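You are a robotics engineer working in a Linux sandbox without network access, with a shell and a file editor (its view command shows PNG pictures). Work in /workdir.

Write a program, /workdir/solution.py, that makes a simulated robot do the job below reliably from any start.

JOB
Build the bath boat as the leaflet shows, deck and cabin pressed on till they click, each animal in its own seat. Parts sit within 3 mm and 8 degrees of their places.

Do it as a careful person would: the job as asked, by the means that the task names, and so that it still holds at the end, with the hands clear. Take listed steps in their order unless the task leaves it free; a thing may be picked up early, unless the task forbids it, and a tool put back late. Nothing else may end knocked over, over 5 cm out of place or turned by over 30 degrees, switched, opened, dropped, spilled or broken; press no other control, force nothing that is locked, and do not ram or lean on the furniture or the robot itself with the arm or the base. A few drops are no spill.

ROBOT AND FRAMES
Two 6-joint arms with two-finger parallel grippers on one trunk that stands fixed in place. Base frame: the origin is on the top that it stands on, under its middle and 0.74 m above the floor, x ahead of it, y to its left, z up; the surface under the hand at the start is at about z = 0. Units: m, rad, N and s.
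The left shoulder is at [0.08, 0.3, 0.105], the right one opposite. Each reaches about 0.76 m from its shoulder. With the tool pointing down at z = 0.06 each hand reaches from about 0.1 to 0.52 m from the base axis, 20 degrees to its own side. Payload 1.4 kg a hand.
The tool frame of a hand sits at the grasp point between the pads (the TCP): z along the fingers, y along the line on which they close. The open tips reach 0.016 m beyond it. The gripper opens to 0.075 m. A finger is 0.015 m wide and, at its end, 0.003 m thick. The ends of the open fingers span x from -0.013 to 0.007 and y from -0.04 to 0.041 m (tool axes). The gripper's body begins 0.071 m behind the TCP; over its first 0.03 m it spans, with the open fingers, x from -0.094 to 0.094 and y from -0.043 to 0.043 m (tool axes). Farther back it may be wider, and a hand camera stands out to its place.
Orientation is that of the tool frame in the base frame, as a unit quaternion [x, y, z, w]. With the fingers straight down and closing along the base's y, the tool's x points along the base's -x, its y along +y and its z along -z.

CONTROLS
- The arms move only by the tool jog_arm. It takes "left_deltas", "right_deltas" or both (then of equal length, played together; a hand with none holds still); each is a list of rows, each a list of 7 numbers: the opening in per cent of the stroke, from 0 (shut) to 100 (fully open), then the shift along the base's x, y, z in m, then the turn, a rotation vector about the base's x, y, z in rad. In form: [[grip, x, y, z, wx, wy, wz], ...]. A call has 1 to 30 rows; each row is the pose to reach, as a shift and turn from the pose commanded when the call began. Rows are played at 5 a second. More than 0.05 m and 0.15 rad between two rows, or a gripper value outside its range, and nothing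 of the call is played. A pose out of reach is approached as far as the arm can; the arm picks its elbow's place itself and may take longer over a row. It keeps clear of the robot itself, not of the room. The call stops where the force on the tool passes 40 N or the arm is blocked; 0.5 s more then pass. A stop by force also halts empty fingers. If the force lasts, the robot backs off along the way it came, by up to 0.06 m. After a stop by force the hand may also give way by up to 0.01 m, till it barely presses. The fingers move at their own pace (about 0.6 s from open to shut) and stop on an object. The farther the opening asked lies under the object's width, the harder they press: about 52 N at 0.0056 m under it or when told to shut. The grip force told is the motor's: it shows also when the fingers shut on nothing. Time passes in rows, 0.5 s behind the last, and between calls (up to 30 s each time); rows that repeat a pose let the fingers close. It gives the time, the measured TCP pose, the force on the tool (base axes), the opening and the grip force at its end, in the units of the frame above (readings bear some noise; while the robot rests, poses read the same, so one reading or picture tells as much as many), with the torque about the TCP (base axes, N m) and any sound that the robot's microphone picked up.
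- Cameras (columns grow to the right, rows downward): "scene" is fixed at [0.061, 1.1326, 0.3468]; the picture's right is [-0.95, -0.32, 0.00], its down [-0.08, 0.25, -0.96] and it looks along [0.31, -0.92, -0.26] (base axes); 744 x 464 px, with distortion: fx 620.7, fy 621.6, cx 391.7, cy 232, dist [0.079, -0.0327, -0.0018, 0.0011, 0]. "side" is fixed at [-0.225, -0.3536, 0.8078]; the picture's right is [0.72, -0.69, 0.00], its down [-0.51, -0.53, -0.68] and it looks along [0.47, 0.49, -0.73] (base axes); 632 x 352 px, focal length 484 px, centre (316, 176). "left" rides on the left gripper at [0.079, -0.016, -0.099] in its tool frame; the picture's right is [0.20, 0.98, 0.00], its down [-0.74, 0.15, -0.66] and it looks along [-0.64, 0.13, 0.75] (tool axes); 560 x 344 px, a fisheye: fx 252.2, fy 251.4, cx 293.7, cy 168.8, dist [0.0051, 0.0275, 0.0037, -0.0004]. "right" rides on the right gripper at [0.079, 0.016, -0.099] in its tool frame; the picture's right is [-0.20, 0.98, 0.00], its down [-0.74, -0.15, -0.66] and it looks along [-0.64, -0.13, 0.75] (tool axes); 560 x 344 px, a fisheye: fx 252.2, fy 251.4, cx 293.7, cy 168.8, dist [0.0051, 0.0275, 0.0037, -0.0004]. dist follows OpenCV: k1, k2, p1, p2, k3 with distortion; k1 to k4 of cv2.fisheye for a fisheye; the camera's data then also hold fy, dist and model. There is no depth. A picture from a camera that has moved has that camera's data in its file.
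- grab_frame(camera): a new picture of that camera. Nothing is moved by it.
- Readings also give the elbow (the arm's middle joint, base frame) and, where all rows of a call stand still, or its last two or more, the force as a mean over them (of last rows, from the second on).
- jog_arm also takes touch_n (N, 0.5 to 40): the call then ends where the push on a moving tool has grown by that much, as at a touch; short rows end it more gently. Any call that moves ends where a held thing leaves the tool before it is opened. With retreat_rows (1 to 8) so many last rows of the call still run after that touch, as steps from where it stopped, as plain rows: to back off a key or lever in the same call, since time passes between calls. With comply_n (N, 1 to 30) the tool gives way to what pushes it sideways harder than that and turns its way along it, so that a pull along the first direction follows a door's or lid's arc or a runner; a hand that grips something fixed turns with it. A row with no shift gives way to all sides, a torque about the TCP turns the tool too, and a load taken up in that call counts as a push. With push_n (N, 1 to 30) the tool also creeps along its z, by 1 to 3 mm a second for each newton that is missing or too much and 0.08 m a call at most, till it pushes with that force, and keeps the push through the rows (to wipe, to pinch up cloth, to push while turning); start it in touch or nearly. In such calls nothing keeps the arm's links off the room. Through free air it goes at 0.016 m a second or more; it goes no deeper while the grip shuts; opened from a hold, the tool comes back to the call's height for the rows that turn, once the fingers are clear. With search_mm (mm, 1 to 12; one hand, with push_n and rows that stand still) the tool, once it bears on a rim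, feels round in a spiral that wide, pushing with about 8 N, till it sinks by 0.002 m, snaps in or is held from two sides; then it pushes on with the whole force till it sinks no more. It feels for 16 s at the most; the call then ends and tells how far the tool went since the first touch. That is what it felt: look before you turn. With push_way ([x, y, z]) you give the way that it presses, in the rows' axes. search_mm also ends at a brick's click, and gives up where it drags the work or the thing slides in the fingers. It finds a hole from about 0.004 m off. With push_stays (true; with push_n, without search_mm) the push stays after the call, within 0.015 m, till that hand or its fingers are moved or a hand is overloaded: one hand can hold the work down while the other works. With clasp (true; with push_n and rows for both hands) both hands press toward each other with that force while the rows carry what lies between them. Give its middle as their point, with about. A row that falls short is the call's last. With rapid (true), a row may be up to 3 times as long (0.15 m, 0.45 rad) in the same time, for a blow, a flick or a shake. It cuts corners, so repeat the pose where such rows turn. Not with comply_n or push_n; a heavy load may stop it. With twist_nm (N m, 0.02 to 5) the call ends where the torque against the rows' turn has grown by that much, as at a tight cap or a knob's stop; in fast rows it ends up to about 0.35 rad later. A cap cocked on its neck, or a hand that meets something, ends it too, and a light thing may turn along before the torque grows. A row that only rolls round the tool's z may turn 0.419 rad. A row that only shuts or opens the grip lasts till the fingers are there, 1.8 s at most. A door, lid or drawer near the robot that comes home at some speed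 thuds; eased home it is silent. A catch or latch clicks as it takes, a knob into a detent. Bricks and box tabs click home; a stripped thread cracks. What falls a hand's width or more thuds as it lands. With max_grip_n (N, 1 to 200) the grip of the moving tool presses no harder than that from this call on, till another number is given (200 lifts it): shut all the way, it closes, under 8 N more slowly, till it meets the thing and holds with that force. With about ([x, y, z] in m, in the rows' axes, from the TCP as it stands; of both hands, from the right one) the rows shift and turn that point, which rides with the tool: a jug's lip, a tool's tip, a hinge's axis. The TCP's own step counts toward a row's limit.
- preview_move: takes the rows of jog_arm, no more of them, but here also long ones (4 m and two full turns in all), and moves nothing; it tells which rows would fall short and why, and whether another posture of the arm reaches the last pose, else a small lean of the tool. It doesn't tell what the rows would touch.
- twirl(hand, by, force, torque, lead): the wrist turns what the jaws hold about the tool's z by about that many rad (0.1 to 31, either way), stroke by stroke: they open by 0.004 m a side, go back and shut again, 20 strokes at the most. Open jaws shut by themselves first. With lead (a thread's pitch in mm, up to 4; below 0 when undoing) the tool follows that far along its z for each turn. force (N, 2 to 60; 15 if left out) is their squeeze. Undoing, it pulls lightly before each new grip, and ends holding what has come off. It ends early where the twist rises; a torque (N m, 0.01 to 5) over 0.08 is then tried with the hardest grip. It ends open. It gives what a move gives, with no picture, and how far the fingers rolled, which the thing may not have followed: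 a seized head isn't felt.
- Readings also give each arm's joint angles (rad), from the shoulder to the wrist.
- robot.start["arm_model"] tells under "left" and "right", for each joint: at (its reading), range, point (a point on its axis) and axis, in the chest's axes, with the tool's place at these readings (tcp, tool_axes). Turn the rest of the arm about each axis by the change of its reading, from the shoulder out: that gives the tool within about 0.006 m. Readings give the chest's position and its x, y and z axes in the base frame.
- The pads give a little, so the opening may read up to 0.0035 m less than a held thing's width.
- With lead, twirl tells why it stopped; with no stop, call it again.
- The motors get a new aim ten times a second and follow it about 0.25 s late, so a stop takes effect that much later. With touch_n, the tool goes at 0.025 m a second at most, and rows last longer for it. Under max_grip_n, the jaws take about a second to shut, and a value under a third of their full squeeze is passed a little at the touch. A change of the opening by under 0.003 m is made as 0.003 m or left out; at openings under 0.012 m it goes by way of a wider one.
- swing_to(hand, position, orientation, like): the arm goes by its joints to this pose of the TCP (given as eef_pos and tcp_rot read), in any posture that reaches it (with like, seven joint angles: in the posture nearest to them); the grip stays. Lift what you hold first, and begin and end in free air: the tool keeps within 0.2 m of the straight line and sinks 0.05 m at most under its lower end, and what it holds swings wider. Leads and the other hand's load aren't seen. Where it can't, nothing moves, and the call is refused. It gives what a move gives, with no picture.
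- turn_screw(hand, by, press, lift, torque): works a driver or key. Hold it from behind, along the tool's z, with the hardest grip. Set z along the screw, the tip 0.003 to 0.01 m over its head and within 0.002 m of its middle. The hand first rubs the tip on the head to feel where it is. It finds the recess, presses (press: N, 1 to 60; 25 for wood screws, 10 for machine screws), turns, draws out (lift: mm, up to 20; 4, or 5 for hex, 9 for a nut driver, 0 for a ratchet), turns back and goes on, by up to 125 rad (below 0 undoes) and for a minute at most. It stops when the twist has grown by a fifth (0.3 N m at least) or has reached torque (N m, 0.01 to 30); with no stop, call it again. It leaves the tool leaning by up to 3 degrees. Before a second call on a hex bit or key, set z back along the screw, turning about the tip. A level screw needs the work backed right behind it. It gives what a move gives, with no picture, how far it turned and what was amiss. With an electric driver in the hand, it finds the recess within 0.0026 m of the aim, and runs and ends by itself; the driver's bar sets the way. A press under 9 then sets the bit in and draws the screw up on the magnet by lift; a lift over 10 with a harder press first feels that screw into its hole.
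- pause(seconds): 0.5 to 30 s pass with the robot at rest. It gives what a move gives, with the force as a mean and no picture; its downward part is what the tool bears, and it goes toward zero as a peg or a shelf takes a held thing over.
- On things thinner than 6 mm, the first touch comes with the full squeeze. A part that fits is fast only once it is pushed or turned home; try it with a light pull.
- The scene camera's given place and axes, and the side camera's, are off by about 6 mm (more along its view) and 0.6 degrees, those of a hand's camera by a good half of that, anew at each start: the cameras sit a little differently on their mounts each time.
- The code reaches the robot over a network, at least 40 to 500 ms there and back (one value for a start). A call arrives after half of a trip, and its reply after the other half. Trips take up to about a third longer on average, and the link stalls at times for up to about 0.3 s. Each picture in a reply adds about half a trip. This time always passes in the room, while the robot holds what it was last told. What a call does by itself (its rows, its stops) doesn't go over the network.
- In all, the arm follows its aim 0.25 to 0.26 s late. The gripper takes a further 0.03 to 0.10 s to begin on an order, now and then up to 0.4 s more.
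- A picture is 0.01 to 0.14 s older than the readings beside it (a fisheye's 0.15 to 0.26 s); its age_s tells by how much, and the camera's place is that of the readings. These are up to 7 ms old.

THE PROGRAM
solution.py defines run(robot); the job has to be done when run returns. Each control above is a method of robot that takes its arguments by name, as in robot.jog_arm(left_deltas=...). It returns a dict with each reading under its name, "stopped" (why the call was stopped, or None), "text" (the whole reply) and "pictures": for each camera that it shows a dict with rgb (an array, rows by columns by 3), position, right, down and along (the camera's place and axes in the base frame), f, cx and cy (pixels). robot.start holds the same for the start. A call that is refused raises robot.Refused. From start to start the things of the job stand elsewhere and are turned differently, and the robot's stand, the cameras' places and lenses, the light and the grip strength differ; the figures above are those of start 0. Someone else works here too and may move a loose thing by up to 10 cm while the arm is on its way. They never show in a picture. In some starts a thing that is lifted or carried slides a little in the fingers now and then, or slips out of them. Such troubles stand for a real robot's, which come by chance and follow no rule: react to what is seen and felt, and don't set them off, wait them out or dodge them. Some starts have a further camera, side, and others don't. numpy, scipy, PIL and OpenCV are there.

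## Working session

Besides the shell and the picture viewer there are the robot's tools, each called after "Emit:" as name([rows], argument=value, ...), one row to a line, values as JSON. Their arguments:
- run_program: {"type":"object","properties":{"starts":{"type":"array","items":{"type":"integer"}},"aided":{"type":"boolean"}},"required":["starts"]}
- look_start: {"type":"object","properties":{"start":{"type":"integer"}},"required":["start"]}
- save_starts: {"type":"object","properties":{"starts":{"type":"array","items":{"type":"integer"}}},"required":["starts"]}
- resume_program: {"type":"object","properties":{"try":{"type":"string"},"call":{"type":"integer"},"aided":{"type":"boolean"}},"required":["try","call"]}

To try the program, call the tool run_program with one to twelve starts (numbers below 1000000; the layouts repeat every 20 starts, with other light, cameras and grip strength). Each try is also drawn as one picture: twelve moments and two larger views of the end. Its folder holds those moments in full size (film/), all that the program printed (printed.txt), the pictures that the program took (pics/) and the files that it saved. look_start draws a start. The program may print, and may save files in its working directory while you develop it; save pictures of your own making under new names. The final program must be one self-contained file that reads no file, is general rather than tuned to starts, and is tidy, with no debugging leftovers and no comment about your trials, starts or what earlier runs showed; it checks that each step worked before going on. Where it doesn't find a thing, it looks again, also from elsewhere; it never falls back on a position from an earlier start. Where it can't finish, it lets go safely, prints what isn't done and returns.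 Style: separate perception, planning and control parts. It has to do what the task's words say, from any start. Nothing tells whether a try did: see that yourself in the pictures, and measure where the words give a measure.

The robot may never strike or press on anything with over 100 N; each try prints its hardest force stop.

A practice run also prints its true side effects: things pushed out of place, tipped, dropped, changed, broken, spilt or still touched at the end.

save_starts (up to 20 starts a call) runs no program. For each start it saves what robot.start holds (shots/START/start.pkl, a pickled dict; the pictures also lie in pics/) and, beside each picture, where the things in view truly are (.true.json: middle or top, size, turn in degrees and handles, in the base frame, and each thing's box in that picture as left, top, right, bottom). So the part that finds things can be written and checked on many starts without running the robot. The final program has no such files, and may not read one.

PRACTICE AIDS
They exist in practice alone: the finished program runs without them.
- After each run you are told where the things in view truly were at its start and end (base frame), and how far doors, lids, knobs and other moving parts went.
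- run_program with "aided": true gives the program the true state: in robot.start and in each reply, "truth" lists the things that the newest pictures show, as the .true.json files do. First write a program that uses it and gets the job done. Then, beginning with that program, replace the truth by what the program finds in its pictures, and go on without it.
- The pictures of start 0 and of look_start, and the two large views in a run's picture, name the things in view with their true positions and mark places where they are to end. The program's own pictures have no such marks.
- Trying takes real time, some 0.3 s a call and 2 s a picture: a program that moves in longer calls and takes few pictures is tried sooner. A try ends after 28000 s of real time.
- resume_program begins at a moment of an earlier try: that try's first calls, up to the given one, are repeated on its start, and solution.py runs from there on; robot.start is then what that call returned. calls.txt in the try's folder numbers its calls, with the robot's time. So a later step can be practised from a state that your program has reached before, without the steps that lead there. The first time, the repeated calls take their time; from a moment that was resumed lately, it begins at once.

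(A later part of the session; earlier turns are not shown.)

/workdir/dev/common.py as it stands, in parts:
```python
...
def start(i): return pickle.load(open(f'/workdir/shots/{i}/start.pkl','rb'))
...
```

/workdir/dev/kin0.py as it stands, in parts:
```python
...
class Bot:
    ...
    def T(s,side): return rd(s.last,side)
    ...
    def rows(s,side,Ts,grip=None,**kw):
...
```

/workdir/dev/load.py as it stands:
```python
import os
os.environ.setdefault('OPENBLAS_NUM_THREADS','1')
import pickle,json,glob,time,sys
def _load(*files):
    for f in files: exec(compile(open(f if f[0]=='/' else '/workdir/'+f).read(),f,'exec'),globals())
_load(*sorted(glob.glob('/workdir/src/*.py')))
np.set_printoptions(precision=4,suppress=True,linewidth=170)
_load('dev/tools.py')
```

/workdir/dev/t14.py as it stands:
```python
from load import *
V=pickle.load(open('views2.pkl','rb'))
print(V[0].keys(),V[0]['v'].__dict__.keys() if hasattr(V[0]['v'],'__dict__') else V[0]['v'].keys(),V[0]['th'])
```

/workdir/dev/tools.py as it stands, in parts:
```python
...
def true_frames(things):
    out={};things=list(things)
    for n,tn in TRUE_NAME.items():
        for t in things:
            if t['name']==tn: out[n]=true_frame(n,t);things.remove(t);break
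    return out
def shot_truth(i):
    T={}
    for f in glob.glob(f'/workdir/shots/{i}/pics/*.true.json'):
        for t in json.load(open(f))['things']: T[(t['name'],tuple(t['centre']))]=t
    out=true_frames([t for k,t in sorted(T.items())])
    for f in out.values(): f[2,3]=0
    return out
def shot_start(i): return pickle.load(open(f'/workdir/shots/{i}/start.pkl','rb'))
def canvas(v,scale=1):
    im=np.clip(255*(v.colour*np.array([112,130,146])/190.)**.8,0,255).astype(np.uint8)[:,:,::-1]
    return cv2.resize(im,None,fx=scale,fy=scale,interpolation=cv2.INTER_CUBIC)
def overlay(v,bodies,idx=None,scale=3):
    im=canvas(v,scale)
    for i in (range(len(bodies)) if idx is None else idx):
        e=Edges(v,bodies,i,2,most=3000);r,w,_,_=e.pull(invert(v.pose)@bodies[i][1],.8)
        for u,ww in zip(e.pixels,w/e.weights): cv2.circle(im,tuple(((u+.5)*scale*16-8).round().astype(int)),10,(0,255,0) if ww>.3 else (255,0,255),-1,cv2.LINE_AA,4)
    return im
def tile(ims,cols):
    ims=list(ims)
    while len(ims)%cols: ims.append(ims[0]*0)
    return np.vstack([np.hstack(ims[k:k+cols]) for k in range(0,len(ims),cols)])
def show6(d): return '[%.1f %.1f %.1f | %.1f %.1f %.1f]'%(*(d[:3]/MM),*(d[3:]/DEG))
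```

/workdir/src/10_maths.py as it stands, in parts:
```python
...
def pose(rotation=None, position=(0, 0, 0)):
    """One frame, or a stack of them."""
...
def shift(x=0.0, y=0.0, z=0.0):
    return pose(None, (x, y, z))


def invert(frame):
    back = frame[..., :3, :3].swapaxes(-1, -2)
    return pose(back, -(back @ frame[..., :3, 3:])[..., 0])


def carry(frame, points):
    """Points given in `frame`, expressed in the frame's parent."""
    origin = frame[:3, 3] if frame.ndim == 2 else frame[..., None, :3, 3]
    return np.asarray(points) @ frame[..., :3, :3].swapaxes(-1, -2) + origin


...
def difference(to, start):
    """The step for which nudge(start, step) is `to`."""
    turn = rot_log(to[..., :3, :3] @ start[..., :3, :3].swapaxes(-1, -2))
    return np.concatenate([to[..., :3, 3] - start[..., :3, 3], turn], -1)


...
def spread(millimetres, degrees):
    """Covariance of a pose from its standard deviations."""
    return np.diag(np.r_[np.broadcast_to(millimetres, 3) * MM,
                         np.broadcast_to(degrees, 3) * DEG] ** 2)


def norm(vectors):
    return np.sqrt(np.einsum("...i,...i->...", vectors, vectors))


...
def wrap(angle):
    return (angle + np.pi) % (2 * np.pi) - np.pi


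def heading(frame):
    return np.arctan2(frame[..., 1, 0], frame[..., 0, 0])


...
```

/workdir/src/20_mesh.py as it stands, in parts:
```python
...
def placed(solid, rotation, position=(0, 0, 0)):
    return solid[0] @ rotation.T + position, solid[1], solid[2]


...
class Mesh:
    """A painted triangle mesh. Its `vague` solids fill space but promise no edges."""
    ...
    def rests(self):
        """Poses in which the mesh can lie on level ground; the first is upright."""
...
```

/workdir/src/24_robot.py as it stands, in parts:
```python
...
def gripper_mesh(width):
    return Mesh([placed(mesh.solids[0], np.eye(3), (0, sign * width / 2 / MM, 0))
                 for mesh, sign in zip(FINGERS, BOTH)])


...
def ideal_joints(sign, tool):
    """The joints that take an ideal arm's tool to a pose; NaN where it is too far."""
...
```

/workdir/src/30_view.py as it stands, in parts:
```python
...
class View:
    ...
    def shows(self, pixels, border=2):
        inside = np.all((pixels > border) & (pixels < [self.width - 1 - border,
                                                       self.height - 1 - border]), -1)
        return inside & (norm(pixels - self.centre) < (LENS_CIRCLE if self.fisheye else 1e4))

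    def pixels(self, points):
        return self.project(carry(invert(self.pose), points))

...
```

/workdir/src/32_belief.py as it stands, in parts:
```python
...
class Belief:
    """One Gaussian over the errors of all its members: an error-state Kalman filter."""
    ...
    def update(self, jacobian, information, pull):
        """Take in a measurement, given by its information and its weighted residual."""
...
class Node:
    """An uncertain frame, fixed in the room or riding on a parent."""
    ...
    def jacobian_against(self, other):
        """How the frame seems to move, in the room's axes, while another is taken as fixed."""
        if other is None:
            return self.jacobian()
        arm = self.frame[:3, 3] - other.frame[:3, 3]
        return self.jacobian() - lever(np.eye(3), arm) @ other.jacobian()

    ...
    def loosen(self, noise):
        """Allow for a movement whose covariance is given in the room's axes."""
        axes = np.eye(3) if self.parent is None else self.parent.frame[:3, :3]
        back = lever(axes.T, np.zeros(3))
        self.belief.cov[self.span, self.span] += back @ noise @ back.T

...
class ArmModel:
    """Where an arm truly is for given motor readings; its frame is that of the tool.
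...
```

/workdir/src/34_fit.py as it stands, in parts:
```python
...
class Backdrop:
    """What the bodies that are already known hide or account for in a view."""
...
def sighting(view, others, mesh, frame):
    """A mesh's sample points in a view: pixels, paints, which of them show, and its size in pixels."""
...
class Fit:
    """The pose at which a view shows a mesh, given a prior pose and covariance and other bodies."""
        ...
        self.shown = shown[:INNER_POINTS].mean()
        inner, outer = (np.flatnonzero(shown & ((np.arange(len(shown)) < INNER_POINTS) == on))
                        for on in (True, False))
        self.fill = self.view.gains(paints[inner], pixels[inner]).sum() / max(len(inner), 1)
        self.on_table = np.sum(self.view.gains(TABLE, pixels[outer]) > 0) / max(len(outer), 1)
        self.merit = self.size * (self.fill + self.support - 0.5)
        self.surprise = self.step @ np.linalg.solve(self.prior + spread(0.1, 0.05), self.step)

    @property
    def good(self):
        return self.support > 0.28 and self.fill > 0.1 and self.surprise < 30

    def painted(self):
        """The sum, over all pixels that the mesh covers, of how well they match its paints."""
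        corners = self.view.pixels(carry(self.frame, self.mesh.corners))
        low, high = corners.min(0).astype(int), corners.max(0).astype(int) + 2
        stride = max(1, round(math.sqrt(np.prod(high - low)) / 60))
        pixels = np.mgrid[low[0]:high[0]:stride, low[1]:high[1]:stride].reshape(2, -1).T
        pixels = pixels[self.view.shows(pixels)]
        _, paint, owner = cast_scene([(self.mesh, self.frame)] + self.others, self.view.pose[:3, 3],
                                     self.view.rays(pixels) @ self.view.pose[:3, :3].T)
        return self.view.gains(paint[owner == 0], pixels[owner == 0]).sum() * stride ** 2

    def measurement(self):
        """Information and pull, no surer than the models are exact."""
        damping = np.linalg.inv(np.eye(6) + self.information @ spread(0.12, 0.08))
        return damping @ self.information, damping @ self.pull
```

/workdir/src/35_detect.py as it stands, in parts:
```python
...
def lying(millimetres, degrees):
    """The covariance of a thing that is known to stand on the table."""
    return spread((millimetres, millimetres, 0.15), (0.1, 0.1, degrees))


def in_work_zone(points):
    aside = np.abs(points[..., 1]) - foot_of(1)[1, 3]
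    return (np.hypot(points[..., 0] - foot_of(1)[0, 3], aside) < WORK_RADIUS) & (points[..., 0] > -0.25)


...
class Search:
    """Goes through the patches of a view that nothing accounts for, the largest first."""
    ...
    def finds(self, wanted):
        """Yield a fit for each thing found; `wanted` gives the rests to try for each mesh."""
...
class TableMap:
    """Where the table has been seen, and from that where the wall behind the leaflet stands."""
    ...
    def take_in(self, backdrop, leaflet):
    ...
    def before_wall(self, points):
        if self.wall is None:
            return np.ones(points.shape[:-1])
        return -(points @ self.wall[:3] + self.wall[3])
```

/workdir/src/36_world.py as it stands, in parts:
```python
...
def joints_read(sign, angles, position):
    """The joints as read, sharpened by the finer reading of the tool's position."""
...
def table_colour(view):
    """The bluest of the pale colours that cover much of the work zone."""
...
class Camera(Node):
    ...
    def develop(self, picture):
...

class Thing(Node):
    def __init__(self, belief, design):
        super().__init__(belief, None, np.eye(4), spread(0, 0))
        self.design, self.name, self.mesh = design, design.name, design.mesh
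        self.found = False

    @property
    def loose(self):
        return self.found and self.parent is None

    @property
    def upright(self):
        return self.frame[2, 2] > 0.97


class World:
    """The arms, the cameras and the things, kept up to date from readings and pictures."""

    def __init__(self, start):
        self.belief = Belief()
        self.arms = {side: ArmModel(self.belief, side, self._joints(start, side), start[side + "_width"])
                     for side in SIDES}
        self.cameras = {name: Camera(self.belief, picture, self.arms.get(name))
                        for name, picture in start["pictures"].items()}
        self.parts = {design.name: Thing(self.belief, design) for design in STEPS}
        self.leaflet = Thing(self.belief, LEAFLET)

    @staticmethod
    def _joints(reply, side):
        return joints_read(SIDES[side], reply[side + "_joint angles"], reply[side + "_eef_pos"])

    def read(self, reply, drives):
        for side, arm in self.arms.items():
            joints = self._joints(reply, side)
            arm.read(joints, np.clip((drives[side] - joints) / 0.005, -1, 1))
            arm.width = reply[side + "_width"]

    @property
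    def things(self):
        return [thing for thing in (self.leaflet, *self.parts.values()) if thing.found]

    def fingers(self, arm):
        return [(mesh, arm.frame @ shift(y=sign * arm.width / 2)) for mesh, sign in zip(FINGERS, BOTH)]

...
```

```bash
cd /workdir && python3 - <<'EOF'
s=open('src/36_world.py').read()
a=s.index("class Thing(Node)")
s=s[:a]+'''class Thing(Node):
    """A part: loose on the table, held by an arm, or sitting on another part."""

    def __init__(self, belief, design):
        super().__init__(belief, None, np.eye(4), spread(0, 0))
        self.design, self.name, self.mesh = design, design.name, design.mesh
        self.found = False
        self.turn_checked = 0  # the largest size (px) at which all its turns were compared

    @property
    def root(self):
        return self.parent.root if isinstance(self.parent, Thing) else self

    @property
    def upright(self):
        return self.frame[2, 2] > 0.97

    def play(self, millimetres, degrees):
        """The covariance of a chance movement, which keeps an upright thing on the table."""
        if self.parent is None and self.frame[2, 2] > 0.999 and abs(self.frame[2, 3]) < 1 * MM:
            return spread((millimetres, millimetres, 0), (0, 0, degrees))
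        return spread(millimetres, degrees)


@dataclasses.dataclass(eq=False)
class Guess:
    """Something that has been sighted, but not often or well enough to be relied on."""

    mesh: Mesh
    frame: np.ndarray
    evidence: float = 0.0
    best: float = 0.0


@functools.lru_cache(4)
def joined(members):
    """One mesh for several parts, given as pairs of a mesh and its flattened pose in the first."""
    def moved(kind):
        return [placed(solid, np.reshape(at, (4, 4))[:3, :3], np.reshape(at, (4, 4))[:3, 3] / MM)
                for mesh, at in members for solid in getattr(mesh, kind)]
    return members[0][0] if len(members) == 1 else Mesh(moved("solids"), moved("vague"))


class World:
    """The arms, the cameras and the things, kept up to date from readings and pictures."""

    def __init__(self, start):
        self.belief = Belief()
        self.arms = {side: ArmModel(self.belief, side, self._joints(start, side), start[side + "_width"])
                     for side in SIDES}
        self.cameras = {name: Camera(self.belief, picture, self.arms.get(name))
                        for name, picture in start["pictures"].items()}
        self.parts = {design.name: Thing(self.belief, design) for design in STEPS}
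        self.leaflet = Thing(self.belief, LEAFLET)
        self.table, self.guesses = TableMap(), []
        self.toppled = False  # whether parts are also looked for lying on their sides

    @staticmethod
    def _joints(reply, side):
        return joints_read(SIDES[side], reply[side + "_joint angles"], reply[side + "_eef_pos"])

    def read(self, reply, commands):
        for side, arm in self.arms.items():
            joints = self._joints(reply, side)
            arm.read(joints, np.clip((commands[side] - joints) / 0.005, -1, 1))
            arm.width = reply[side + "_width"]

    @property
    def things(self):
        return [thing for thing in (self.leaflet, *self.parts.values()) if thing.root.found]

    @property
    def missing(self):
        return [part for part in self.parts.values() if not part.found]

    def group(self, root):
        return [root] + [part for part in self.parts.values() if part.root is root and part is not root]

    def whole_mesh(self, root):
        """The mesh of a part together with all that sits on it."""
        back = invert(root.frame)
        return joined(tuple((part.mesh, tuple((back @ part.frame).round(3).ravel() + 0.0))
                            for part in self.group(root)))

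    def bodies(self, without=()):
        """Every known body as a mesh with its frame; leaving out an arm leaves out its fingers."""
        bodies = [(thing.mesh, thing.frame) for thing in self.things if thing not in without]
        for arm in self.arms.values():
            bodies += [*zip(LINKS, arm.links), (PALM, arm.frame)]
            bodies += [(mesh, arm.frame @ shift(y=sign * arm.width / 2))
                       for mesh, sign in zip(FINGERS, BOTH) if arm not in without]
        return bodies + [(POST, np.eye(4))]

    def observe(self, name, picture):
        """Take in a picture. Returns the fit of each thing that it bears out."""
        look = Look(self, self.cameras[name], picture)
        if look.camera.pictures <= 8 and name in SIDES and self.arms[name].held is None:
            look.calibrate_mount()
        if not self.leaflet.found and name not in SIDES:
            look.find_leaflet()
        look.track()
        if self.missing:
            look.search()
        return look


class Look:
    """The work on one picture."""

    def __init__(self, world, camera, picture):
        self.world, self.camera, self.belief = world, camera, world.belief
        self.view = camera.develop(picture)
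        self.fits = {}  # the things that the picture bears out
        self.denied = []  # the things that should show well, and don't

    def calibrate_mount(self):
        """Find how a hand's camera sits, from the empty fingers that it shows."""
        arm = self.camera.parent
        jacobian = Node.jacobian_against(arm, self.camera)
        fit = Fit(self.view, self.world.bodies([arm]), gripper_mesh(round(arm.width, 4)), arm.frame,
                  self.belief.doubt(jacobian))
        if fit.support > 0.35:
            self._update(jacobian, fit)

    def find_leaflet(self):
        fit = find_leaflet(self.view, self.world.bodies(), self.camera.doubt_at)
        if fit is not None:
            self._adopt(self.world.leaflet, fit)

    def track(self):
        world = self.world
        sizes = {thing: self._size(thing) for thing in world.things}
        seen = sorted((thing for thing in sizes if sizes[thing] > 70),
                      key=lambda thing: (thing is world.leaflet, -sizes[thing]))
        for root in dict.fromkeys(thing.root for thing in seen):
            members = [thing for thing in seen if thing.root is root]
            if self._follow(members[0]) or self._recover(root, members[0]):
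                for thing in members[1:]:
                    self._follow(thing)
            elif root.parent is None and root is not world.leaflet and members[0] in self.denied:
                root.found = False

    def _size(self, thing):
        _, _, shown, size = sighting(self.view, self.world.bodies([thing]), thing.mesh, thing.frame)
        return size * (shown[:INNER_POINTS].mean() > 0.15)

    def _prior(self, thing):
        return self.belief.doubt(thing.jacobian_against(self.camera))

    def _update(self, jacobian, fit):
        self.belief.update(jacobian, *fit.measurement())
        self.view.pose = self.camera.frame

    def _follow(self, thing):
        """Fit a thing where it is believed to be."""
        others = self.world.bodies([thing])
        fit = Fit(self.view, others, thing.mesh, thing.frame, self._prior(thing))
        if fit.size > max(1.4 * thing.turn_checked, 250) and fit.fill > 0.1 and fit.shown > 0.6:
            fit = self._compare_turns(thing, fit)
        if fit.good:
            self._update(thing.jacobian_against(self.camera), fit)
            self.fits[thing] = fit
        elif fit.plain:
            self.denied.append(thing)
        return fit.good

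    def _compare_turns(self, thing, fit):
        """A small part's outline says little about the way it faces: let its paints decide."""
        thing.turn_checked = fit.size
        if thing.design.turns == ROUND or thing.mesh.radius > 0.05:
            return fit
        axis = np.r_[0, 0, 0, thing.frame[:3, 2]]
        doubt = thing.play(1.5, 0) + np.outer(axis, axis) * (15 * DEG) ** 2
        turns = pose(rot_z(np.arange(0, 360 // thing.design.turns, 30) * DEG))
        rivals = [Fit(self.view, fit.others, thing.mesh, frame, fit.prior + doubt, frame, (3, 2))
                  for frame in fit.frame @ turns]
        best = max(rivals, key=lambda rival: rival.painted() + 0.5 * fit.size * rival.support)
        if best is rivals[0] or not best.good:
            return fit
        thing.local = thing.local @ turns[rivals.index(best)]
        thing.loosen(doubt)
        return Fit(self.view, fit.others, thing.mesh, thing.frame, self._prior(thing), best.frame)

    def _recover(self, root, largest):
        """Fit a thing, with all that sits on it, that has shifted a little."""
        if root is self.world.leaflet:
            return False
        play = root.play(6, min(12, 0.5 / root.mesh.radius))
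        fit = Fit(self.view, self.world.bodies(self.world.group(root)), self.world.whole_mesh(root),
                  root.frame, self._prior(root) + play)
        if not fit.good or fit.shown < 0.3 or fit.support < 0.35:
            return False
        root.loosen(play)
        self._update(root.jacobian_against(self.camera), fit)
        self.fits[largest] = fit
        self.denied = [thing for thing in self.denied if thing is not largest]
        return True

    def search(self):
        """Look for the missing parts, and believe in those that have been sighted well enough."""
        world = self.world
        bodies = world.bodies()
        backdrop = Backdrop(self.view, bodies)
        world.table.take_in(backdrop, world.leaflet)
        meshes = {part: world.whole_mesh(part) for part in world.parts.values() if part.parent is None}
        wanted = {mesh: mesh.rests[:None if world.toppled and not part.found else 1]
                  for part, mesh in meshes.items()}
        search = Search(backdrop, bodies, lambda points: in_work_zone(points)
                        & (world.table.before_wall(points) > -0.02), self.camera.doubt_at)
        unsighted = list(world.guesses)
        for fit in search.finds(wanted):
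            guess = self._note(fit)
            unsighted = [other for other in unsighted if other is not guess]
            part = next((part for part in world.missing if meshes.get(part) is fit.mesh), None)
            if part and self.camera.parent and guess.evidence > 1.2 and fit.weight > 0.5:
                self._adopt(part, fit)
                world.guesses.remove(guess)
        for guess in unsighted:
            _, _, shown, size = sighting(self.view, bodies, guess.mesh, guess.frame)
            guess.evidence -= (shown.mean() > 0.8) * min(size / 500, 1)
        world.guesses = [guess for guess in world.guesses if guess.evidence > 0]

    def _note(self, fit):
        """Add a sighting to the guess that it agrees with, or to a new one."""
        def apart(guess):
            return norm(guess.frame[:3, 3] - fit.frame[:3, 3]) + (guess.mesh is not fit.mesh)

        guess = min(self.world.guesses, key=apart, default=None)
        if guess is None or apart(guess) > 0.045:
            guess = Guess(fit.mesh, fit.frame)
            self.world.guesses.append(guess)
        guess.evidence += fit.weight
        if fit.weight >= guess.best:
            guess.frame, guess.best = fit.frame, fit.weight
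        return guess

    def _adopt(self, thing, fit):
        """Bring a newly found thing into the belief."""
        upright = fit.frame[2, 2] > 0.97
        frame = pose(rot_z(heading(fit.frame)), fit.frame[:3, 3] * [1, 1, 0]) if upright else fit.frame
        thing.put(None, frame, lying(30, 20) if upright else spread((30, 30, 1.5), 10))
        thing.found, thing.turn_checked = True, 0
        self.fits[thing] = Fit(self.view, self.world.bodies(self.world.group(thing)), fit.mesh, frame,
                               self._prior(thing), fit.frame, (3, 2))
        self._update(thing.jacobian_against(self.camera), self.fits[thing])

'''
open('src/36_world.py','w').write(s)
s=open('src/34_fit.py').read()
s=s.replace('''    def painted(self):''','''    @property
    def plain(self):
        """Whether the mesh should be plain to see, were it there."""
        return self.shown > 0.6 and self.size > 250 and self.scale * MM > 0.55

    @property
    def weight(self):
        """How much this sighting counts towards believing in a thing."""
        return (min(self.scale * MM / 0.7, 1.3) * self.shown * np.clip(5 * self.support - 1.2, 0, 1.2)
                * np.clip(2.5 * self.on_table - 1, 0.2, 1))

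    def painted(self):''')
open('src/34_fit.py','w').write(s)
EOF
cat >> dev/tools.py <<'EOF'
def part_errors(w,T,names=None):
    out=[]
    for n,p in w.parts.items():
        if names and n not in names: continue
        if not p.root.found: out.append(n+':--');continue
        c=[k for k in T if k.split()[-1]==n.split()[-1]]
        if not c: continue
        f=p.frame;k=min(c,key=lambda k:norm(T[k][:2,3]-f[:2,3]));tu=p.design.turns
        d=(f[:3,3]-T[k][:3,3])/MM;a=wrap((heading(f)-heading(T[k]))*tu)/tu/DEG if tu else 0
        out.append('%s(%.0f,%.0f;%.0f)'%(n.split()[-1][:4],d[0],d[1],a))
    return ' '.join(out)
EOF
cat > dev/t15.py <<'EOF'
from load import *
st=int(sys.argv[1]);L=pickle.load(open(glob.glob(f'/workdir/runs/00[56]_start{st}/log.pkl')[0],'rb'))
s=shot_start(st);w=World(s);T=shot_truth(st)
for c in ('scene','side','left','right'):
    k=w.observe(c,s['pictures'][c])
print(part_errors(w,T),show6(difference(w.leaflet.frame,T['leaflet'])),w.table.wall)
for i,l in enumerate(L):
    side=list(l['pictures'])[0];t0=time.time()
    w.read(l['read'],{k:np.nan_to_num(ideal_joints(SIDES[k],l['cmd'][k])) for k in SIDES})
    before=set(w.missing)
    k=w.observe(side,l['pictures'][side]);T.update({n:f for n,f in true_frames(l['truth']).items() if 'funnel' not in n})
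    ch=before^set(w.missing)
    if ch or k.denied or i%12==0: print(i,side,l['tag'],len(k.fits),'denied',[t.name for t in k.denied],'chg',[('+' if t.found else '-')+t.name for t in ch],'%.1fs'%(time.time()-t0),part_errors(w,T) if i%12==0 else '',flush=True)
print(part_errors(w,T),show6(difference(w.leaflet.frame,T['leaflet'])))
for a in w.arms.values(): print((a.errors*1000).round(1))
EOF
cd dev; (python3 t15.py 8 > t15b.out 2>&1 &); python3 t15.py 13 2>&1 | cut -c1-330; cut -c1-330 t15b.out
```

```text
hull(1,2;-1) ball(66,-267;-40) whee(5,2;-1) deck(6,1;-1) hood:-- cabin:-- roof:-- funn(-2,0;0) funn(-3,-1;0) mast(-1,-1;-168) lifebuoy:-- lion(-6,-2;-0) giraffe:-- fox:-- [11.6 -15.6 0.0 | 0.1 0.1 -0.7] [ 0.9868  0.162   0.     -0.793 ]
0 left hull 6 denied [] chg ['+roof'] 1.1s hull(3,1;-1) ball(70,-268;-40) whee(7,1;-0) deck(7,-1;-1) hood:-- cabin:-- roof(8,3;-1) funn(2,-0;0) funn(1,-1;0) mast(2,0;-1) lifebuoy:-- lion(-2,-2;-0) giraffe:-- fox:--
2 left hull 5 denied ['leaflet'] chg [] 0.7s 
4 left hull 9 denied [] chg ['+fox', '+giraffe'] 1.4s 
5 left hull 7 denied [] chg ['+cabin'] 1.5s 
6 left hull 5 denied [] chg ['+lifebuoy'] 0.9s 
12 left hull 4 denied ['leaflet'] chg [] 0.9s hull(3,-0;-1) ball(70,-269;-40) whee(6,-0;-0) deck(5,-2;-1) hood:-- cabi(1,-1;-0) roof(7,1;-1) funn(1,-1;0) funn(0,-2;0) mast(1,-1;-1) life(4,1;0) lion(-2,-3;-0) gira(1,2;-11) fox(2,-1;-2)
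15 left hull 8 denied ['leaflet'] chg [] 1.0s 
16 left hull 7 denied ['leaflet'] chg [] 1.2s 
18 left hull 9 denied [] chg ['+hood'] 1.3s 
20 left hull 10 denied ['ballast'] chg ['-ballast'] 1.2s 
23 left hull 7 denied [] chg ['+ballast'] 0.8s 
24 left hull 7 denied [] chg [] 0.2s hull(3,0;-1) ball(3,1;-0) whee(6,0;-0) deck(5,-1;-1) hood(-4,1;0) cabi(0,0;-1) roof(7,2;-1) funn(1,-1;0) funn(-0,-1;0) mast(1,-1;-1) life(4,2;0) lion(-3,-2;0) gira(1,3;-3) fox(1,1;-1)
27 left deck 0 denied ['deck', 'leaflet'] chg ['-deck'] 1.0s 
28 left deck 6 denied [] chg ['+deck'] 1.1s 
29 left deck 7 denied ['ballast'] chg ['-ballast'] 1.2s 
30 left deck 1 denied ['leaflet'] chg [] 0.6s 
36 left deck 4 denied [] chg [] 0.6s hull(3,1;-1) ballast:-- whee(7,1;-1) deck(8,-1;-1) hood(-5,1;-0) cabi(-0,1;-1) roof(9,2;-1) funn(1,-1;0) funn(-0,-1;0) mast(2,-1;-1) life(5,3;0) lion(-3,-3;0) gira(0,4;-4) fox(1,2;-1)
44 left deck 3 denied ['roof'] chg ['-roof'] 1.0s 
47 left paddle 4 denied [] chg ['+roof'] 0.7s 
48 left paddle 3 denied [] chg [] 0.7s hull(4,1;-1) ballast:-- whee(8,1;-1) deck(8,-1;-1) hood(-5,1;-0) cabi(-0,1;-1) roof(10,2;-1) funn(1,-1;0) funn(-0,-1;0) mast(2,-1;-1) life(6,3;0) lion(-3,-3;0) gira(1,4;-4) fox(2,2;-1)
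60 left roof 1 denied [] chg [] 0.4s hull(4,0;-1) ballast:-- whee(8,0;-1) deck(8,-1;-1) hood(-4,0;-0) cabi(1,0;-1) roof(10,1;-1) funn(2,-1;0) funn(0,-2;0) mast(2,-2;-1) life(6,2;0) lion(-2,-3;1) gira(1,3;-4) fox(2,1;-1)
66 left buoy 8 denied [] chg ['+ballast'] 0.9s 
67 left buoy 10 denied ['ballast'] chg ['-ballast'] 1.2s 
72 left weight 4 denied [] chg ['+ballast'] 0.5s hull(4,-0;-1) ball(5,1;-1) whee(8,-0;-1) deck(8,-2;-1) hood(-4,-0;-0) cabi(1,-0;-1) roof(10,1;-1) funn(2,-1;0) funn(1,-2;0) mast(3,-2;-1) life(7,2;0) lion(-2,-3;0) gira(2,3;-4) fox(3,1;-1)
76 left weight 8 denied ['ballast'] chg ['-ballast'] 1.2s 
79 left mast 5 denied ['leaflet'] chg [] 0.5s 
84 left mast 8 denied [] chg [] 0.5s hull(5,0;-1) ballast:-- whee(9,0;-1) deck(9,-1;-1) hood(-3,0;-0) cabi(2,0;-1) roof(11,1;-1) funn(3,-1;0) funn(2,-2;0) mast(4,-2;-1) life(7,2;0) lion(-1,-3;0) gira(3,3;-4) fox(3,1;-1)
86 left mast 7 denied [] chg ['+ballast'] 0.7s 
95 left funnel 8 denied ['ballast', 'leaflet'] chg ['-ballast'] 1.2s 
96 left lion 6 denied [] chg [] 0.8s hull(6,0;-1) ballast:-- whee(9,0;-1) deck(9,-1;-1) hood(-2,0;-0) cabi(2,0;-1) roof(12,1;-1) funn(3,-1;0) funn(2,-2;0) mast(4,-2;-1) life(8,2;0) lion(-0,-3;-0) gira(3,3;-3) fox(4,1;-1)
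108 left cabin 3 denied [] chg [] 0.5s hull(6,0;-1) ballast:-- whee(10,0;-0) deck(10,-1;-1) hood(-2,0;-0) cabi(3,0;-1) roof(12,1;-1) funn(4,-1;0) funn(2,-2;0) mast(4,-2;-1) life(8,2;0) lion(-0,-2;-0) gira(3,3;-3) fox(4,1;-1)
114 left cabin 4 denied [] chg ['+ballast'] 0.6s 
120 left fox 9 denied ['ballast'] chg ['-ballast'] 0.7s hull(6,0;-1) ballast:-- whee(10,0;-0) deck(10,-1;-1) hood(-2,0;-0) cabi(3,0;-1) roof(12,1;-1) funn(4,-1;0) funn(3,-2;0) mast(5,-2;-1) life(8,2;0) lion(0,-2;-0) gira(4,3;-2) fox(5,1;-1)
132 left giraffe 12 denied [] chg [] 0.7s hull(7,-0;-1) ballast:-- whee(10,0;-1) deck(10,-1;-1) hood(-1,1;-0) cabi(3,-0;-1) roof(12,1;-1) funn(4,-1;0) funn(3,-2;0) mast(5,-2;-1) life(8,2;0) lion(0,-3;-0) gira(4,3;-1) fox(5,1;-1)
134 left giraffe 9 denied [] chg ['+ballast'] 0.7s 
135 left giraffe 9 denied ['ballast'] chg ['-ballast'] 1.7s 
144 right hood 10 denied [] chg [] 0.8s hull(7,-1;-1) ballast:-- whee(10,-1;-0) deck(10,-2;-1) hood(-1,-1;-0) cabi(4,-1;-1) roof(12,-0;-1) funn(5,-2;0) funn(4,-3;0) mast(5,-3;-1) life(8,1;0) lion(1,-4;-0) gira(4,1;23) fox(5,-0;-1)
hull(7,-1;-1) ballast:-- whee(10,-1;-0) deck(10,-2;-1) hood(-1,-1;-0) cabi(4,-1;-1) roof(12,-0;-1) funn(5,-2;0) funn(4,-3;0) mast(5,-3;-1) life(8,1;0) lion(1,-4;-0) gira(4,1;23) fox(5,-0;-1) [11.7 -18.1 -0.5 | 0.2 -0.5 -0.6]
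[ 15.8   3.8  -2.7  -0.1 -20.2  -4.    8.6   6.8   4.2  28.5  -7.5  14.6   0.    0.8  -0.5  10.1  16.7   0.    0.    0.    0.3  -0.   -2.    0.1]
[ 13.8   2.5  -3.1   2.6 -12.4  -6.   -4.8   3.5  -0.4  58.5   5.5  10.1   0.    0.5   0.7   8.8  16.4   0.   -0.   -0.5  -0.3   0.8   1.1  -0.8]
hull(-28,-9;1) ball(22,-2;3) whee(-34,-10;1) deck(-34,-6;1) hood:-- cabin:-- roof:-- funn(27,-5;0) fore funnel:-- mast:-- lifebuoy:-- lion:-- giraffe:-- fox:-- [-19.5 -5.7 0.0 | 0.1 -0.0 3.3] [ 0.6865 -0.7271  0.     -0.5902]
0 left cabin 6 denied ['aft funnel'] chg ['+cabin', '+giraffe', '+lion'] 1.9s hull(-28,-7;0) ball(19,1;3) whee(-32,-6;1) deck(-31,-4;0) hood:-- cabi(-28,-8;0) roof:-- funn(-29,-6;0) fore funnel:-- mast:-- lifebuoy:-- lion(-25,-7;0) gira(-26,-8;11) fox:--
1 left cabin 8 denied [] chg ['+hood', '+fox', '+fore funnel'] 1.9s 
4 left cabin 6 denied ['ballast'] chg ['+lifebuoy', '-ballast'] 1.5s 
5 left deck 3 denied [] chg ['+roof'] 0.7s 
9 left deck 2 denied ['roof'] chg [] 0.7s 
12 left deck 3 denied [] chg [] 0.4s hull(-28,-6;1) ballast:-- whee(-33,-6;1) deck(-34,-3;1) hood(-28,-9;1) cabi(-28,-11;1) roof(-31,2;1) funn(-31,-8;0) funn(-21,-9;0) mast:-- life(-24,-8;0) lion(-24,-11;1) gira(-25,-9;1) fox(-26,-11;1)
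16 left deck 7 denied [] chg ['+ballast'] 0.5s 
17 left deck 10 denied [] chg ['+mast'] 1.0s 
24 left deck 2 denied [] chg [] 0.1s hull(-27,-6;1) ball(204,488;79) whee(-35,-7;2) deck(-35,-3;1) hood(-28,-10;2) cabi(-27,-13;1) roof(-31,3;1) funn(-31,-10;0) funn(-19,-10;0) mast(-29,-8;1) life(-23,-10;0) lion(-22,-13;1) gira(-25,-11;2) fox(-24,-12;2)
36 left deck 3 denied [] chg [] 0.2s hull(-28,-7;1) ball(203,488;79) whee(-35,-7;2) deck(-37,-3;1) hood(-28,-11;2) cabi(-27,-15;1) roof(-32,4;1) funn(-32,-11;0) funn(-18,-11;0) mast(-29,-9;-18) life(-23,-11;0) lion(-21,-15;2) gira(-24,-12;2) fox(-24,-13;2)
41 right lion 1 denied ['fox', 'fore funnel', 'lifebuoy'] chg ['-lifebuoy', '-fore funnel'] 2.2s 
42 right lion 4 denied ['cabin', 'lion'] chg ['+fore funnel'] 2.0s 
44 right lion 3 denied ['giraffe', 'hood'] chg ['-hood', '-giraffe'] 1.9s 
45 right lion 7 denied [] chg ['+hood', '+lifebuoy'] 1.9s 
47 right lion 8 denied ['hull'] chg ['-hull'] 1.3s 
48 right lion 9 denied [] chg ['+giraffe'] 1.2s hull:-- ball(205,489;78) whee(-14,4;2) deck(-20,12;-5) hood(-5,-0;2) cabi(-3,-5;2) roof(-31,2;0) funn(-9,1;0) funn(6,1;0) mast(-7,2;-4) life(0,1;0) lion(3,-5;2) gira(-1,-1;6) fox(-0,-2;1)
52 right fox 8 denied ['mast'] chg ['-mast'] 1.2s 
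53 right fox 9 denied [] chg ['+mast'] 1.2s 
54 right fox 10 denied [] chg ['+hull'] 1.2s 
59 right fox 9 denied ['leaflet'] chg [] 0.4s 
60 right fox 11 denied [] chg [] 0.3s hull(-5,5;2) ball(205,491;78) whee(-16,3;2) deck(-22,13;-4) hood(-6,-2;2) cabi(-4,-8;2) roof(-14,19;0) funn(-11,-0;0) funn(7,-1;0) mast(-8,2;6) life(1,-1;0) lion(3,-7;2) gira(-2,-3;4) fox(-1,-3;3)
69 right giraffe 9 denied ['giraffe'] chg ['-giraffe'] 1.1s 
72 right giraffe 8 denied [] chg [] 1.3s hull(-5,4;2) ball(206,489;78) whee(-15,4;2) deck(-18,14;-2) hood(-5,-3;2) cabi(-3,-9;2) roof(-12,19;2) funn(-11,-1;0) funn(8,-1;0) mast(-7,1;3) life(1,-2;0) lion(4,-8;2) giraffe:-- fox(1,-5;3)
82 right hood 7 denied ['leaflet'] chg [] 0.4s 
84 right hood 8 denied [] chg [] 1.2s hull(-4,5;2) ball(204,464;58) whee(-14,4;2) deck(-18,14;-1) hood(-5,-1;2) cabi(-2,-8;2) roof(-13,20;2) funn(-10,-0;0) funn(10,-0;0) mast(-7,2;4) life(2,-0;0) lion(5,-7;2) giraffe:-- fox(2,-4;3)
94 right mast 5 denied ['mast'] chg ['-mast'] 1.4s 
hull(-4,6;2) ball(213,463;-87) whee(-17,4;3) deck(-20,9;2) hood(-5,-0;2) cabi(-3,-6;2) roof(-11,22;2) funn(-10,0;0) funn(8,1;0) mast:-- life(1,1;0) lion(4,-5;2) giraffe:-- fox(1,-2;2) [-21.6 -0.6 -0.3 | -0.0 -0.2 2.1]
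[-18.3  -6.2  -2.1  -1.1 -23.4  11.9 -12.8  11.5   4.4  40.2 -13.4  53.8   0.    0.5   0.4   9.9  18.7   0.    0.3  -0.4  -0.   -0.1   0.4   1. ]
[ 37.8  -0.5  -5.1   8.9 -23.4  23.2  21.   14.5   3.4  83.1  24.7 -47.5   0.    0.9   0.7  11.6  29.5   0.   -1.   -0.3  -0.1   0.6  -0.1  -2.2]
```

```bash
cd /workdir/dev && cat > t16.py <<'EOF'
from load import *
V=pickle.load(open('views2.pkl','rb'))
name=sys.argv[1];D={d.name:d for d in STEPS}[name];ims=[];rows=[]
for o in V:
    T=true_frames(o['th'])
    if name not in T or o['sup']<.3: continue
    v=o['v'];v.white=table_colour(v) if 0 else v.white;f=T[name];f[2,3]=0
    hand=[(gripper_mesh(round(o['w'],3)),v.pose@invert(o['mount'])),(PALM,v.pose@invert(o['mount']))]
    others=hand+[(d.mesh,T[d.name]) for d in STEPS if d.name in T and d.name!=name]
    _,_,sh,size=sighting(v,others,D.mesh,f)
    if sh[:96].mean()<.7 or size<350: continue
    F=Fit(v,others,D.mesh,f,lying(1.5,2)+spread(.5,.3))
    c=v.pixels(carry(F.frame,D.mesh.middle));r=int(F.scale*D.mesh.radius*1.25)
    im=overlay(v,others+[(D.mesh,F.frame)],[len(others)],4);raw=canvas(v,4)
    cut=lambda im:cv2.resize(cv2.getRectSubPix(im,(8*r,8*r),tuple(float(x) for x in (c+.5)*4)),(150,150),interpolation=cv2.INTER_AREA)
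    im=np.hstack([cut(raw),cut(im)]);cv2.putText(im,'%.2f %.2f %d'%(F.support,F.fill,F.size),(2,12),0,.45,(0,0,0));ims.append(im);rows.append((F.support,F.fill,F.size,difference(F.frame,f)[5]/DEG))
print(len(ims),np.percentile(rows,(5,25,50,75,95),0))
k=np.linspace(0,len(ims)-1,min(len(ims),30)).astype(int)
cv2.imwrite('v/a.png',tile([ims[i] for i in k],6))
EOF
python3 t16.py ballast
```

```text
Traceback (most recent call last):
  File "/workdir/dev/t16.py", line 12, in <module>
    F=Fit(v,others,D.mesh,f,lying(1.5,2)+spread(.5,.3))
  File "/workdir/src/34_fit.py", line 97, in __init__
    self._follow_edges(reach)
    ~~~~~~~~~~~~~~~~~~^^^^^^^
  File "/workdir/src/34_fit.py", line 115, in _follow_edges
    edges = Edges(self.view, self.others + [(self.mesh, self.frame)], len(self.others), reach)
  File "/workdir/src/30_view.py", line 135, in __init__
    self._match(reach)
    ~~~~~~~~~~~^^^^^^^
  File "/workdir/src/30_view.py", line 160, in _match
    profile = sum(self.view.sample(line + along[:, None] * k) for k in (-1.2, 0, 1.2)) / 3
              ~~~^^^^^^^^^^^^^^^^^^^^^^^^^^^^^^^^^^^^^^^^^^^^^^^^^^^^^^^^^^^^^^^^^^^^^
  File "/workdir/src/30_view.py", line 160, in <genexpr>
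    profile = sum(self.view.sample(line + along[:, None] * k) for k in (-1.2, 0, 1.2)) / 3
                  ~~~~~~~~~~~~~~~~^^^^^^^^^^^^^^^^^^^^^^^^^^^
  File "/workdir/src/30_view.py", line 100, in sample
    values = cv2.remap(image, grid, None, cv2.INTER_LINEAR, borderMode=cv2.BORDER_REPLICATE)
cv2.error: OpenCV(4.12.0) /io/opencv/modules/imgproc/src/imgwarp.cpp:694: error: (-215:Assertion failed) !ssize.empty() in function 'remapBilinear'
```

View /workdir/dev/v/a.png

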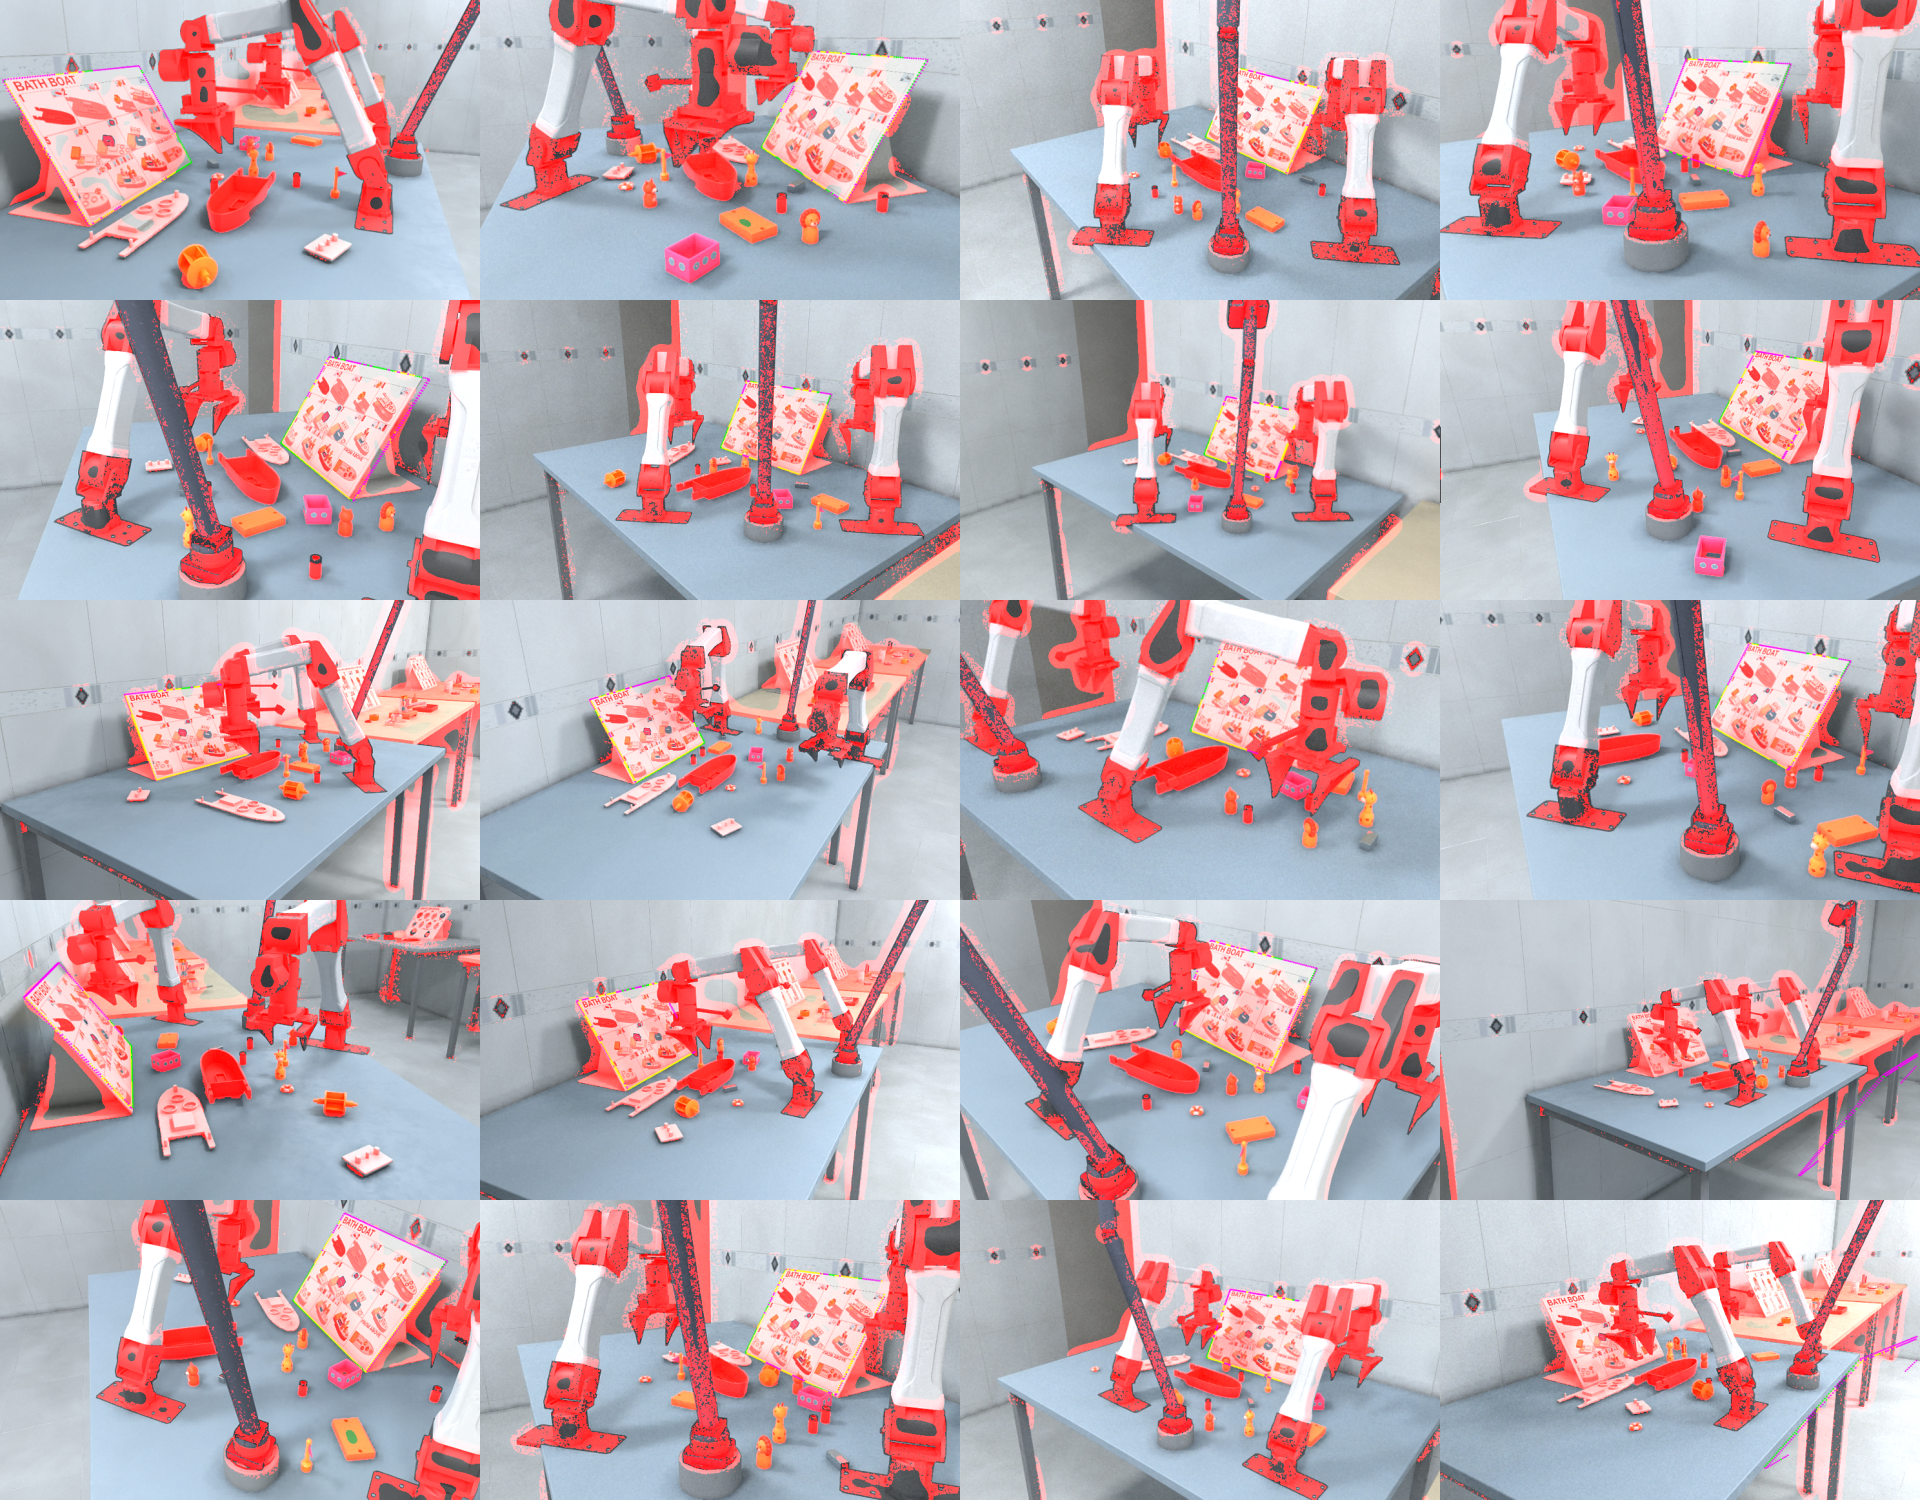

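```bash
cd /workdir/dev && rm v/a.png; sed -i 's/v=o\[.v.\];v.white=table_colour(v) if 0 else v.white;/v=o["v"];v.rgb=v.rgb.astype(np.float32);v.colour=v.rgb\/WH.setdefault((o["st"],o["side"]),table_colour(v));/; s/^name=sys/WH={};name=sys/' t16.py && python3 t16.py ballast
```

```text
34 [[   0.302    -0.2936  390.3727   -0.916 ]
 [   0.3685    0.0764  721.583    -0.06  ]
 [   0.4227    0.1997 1476.139     0.1841]
 [   0.5003    0.4434 2326.4248    0.5655]
 [   0.5797    0.6521 2959.0645    1.1696]]
```

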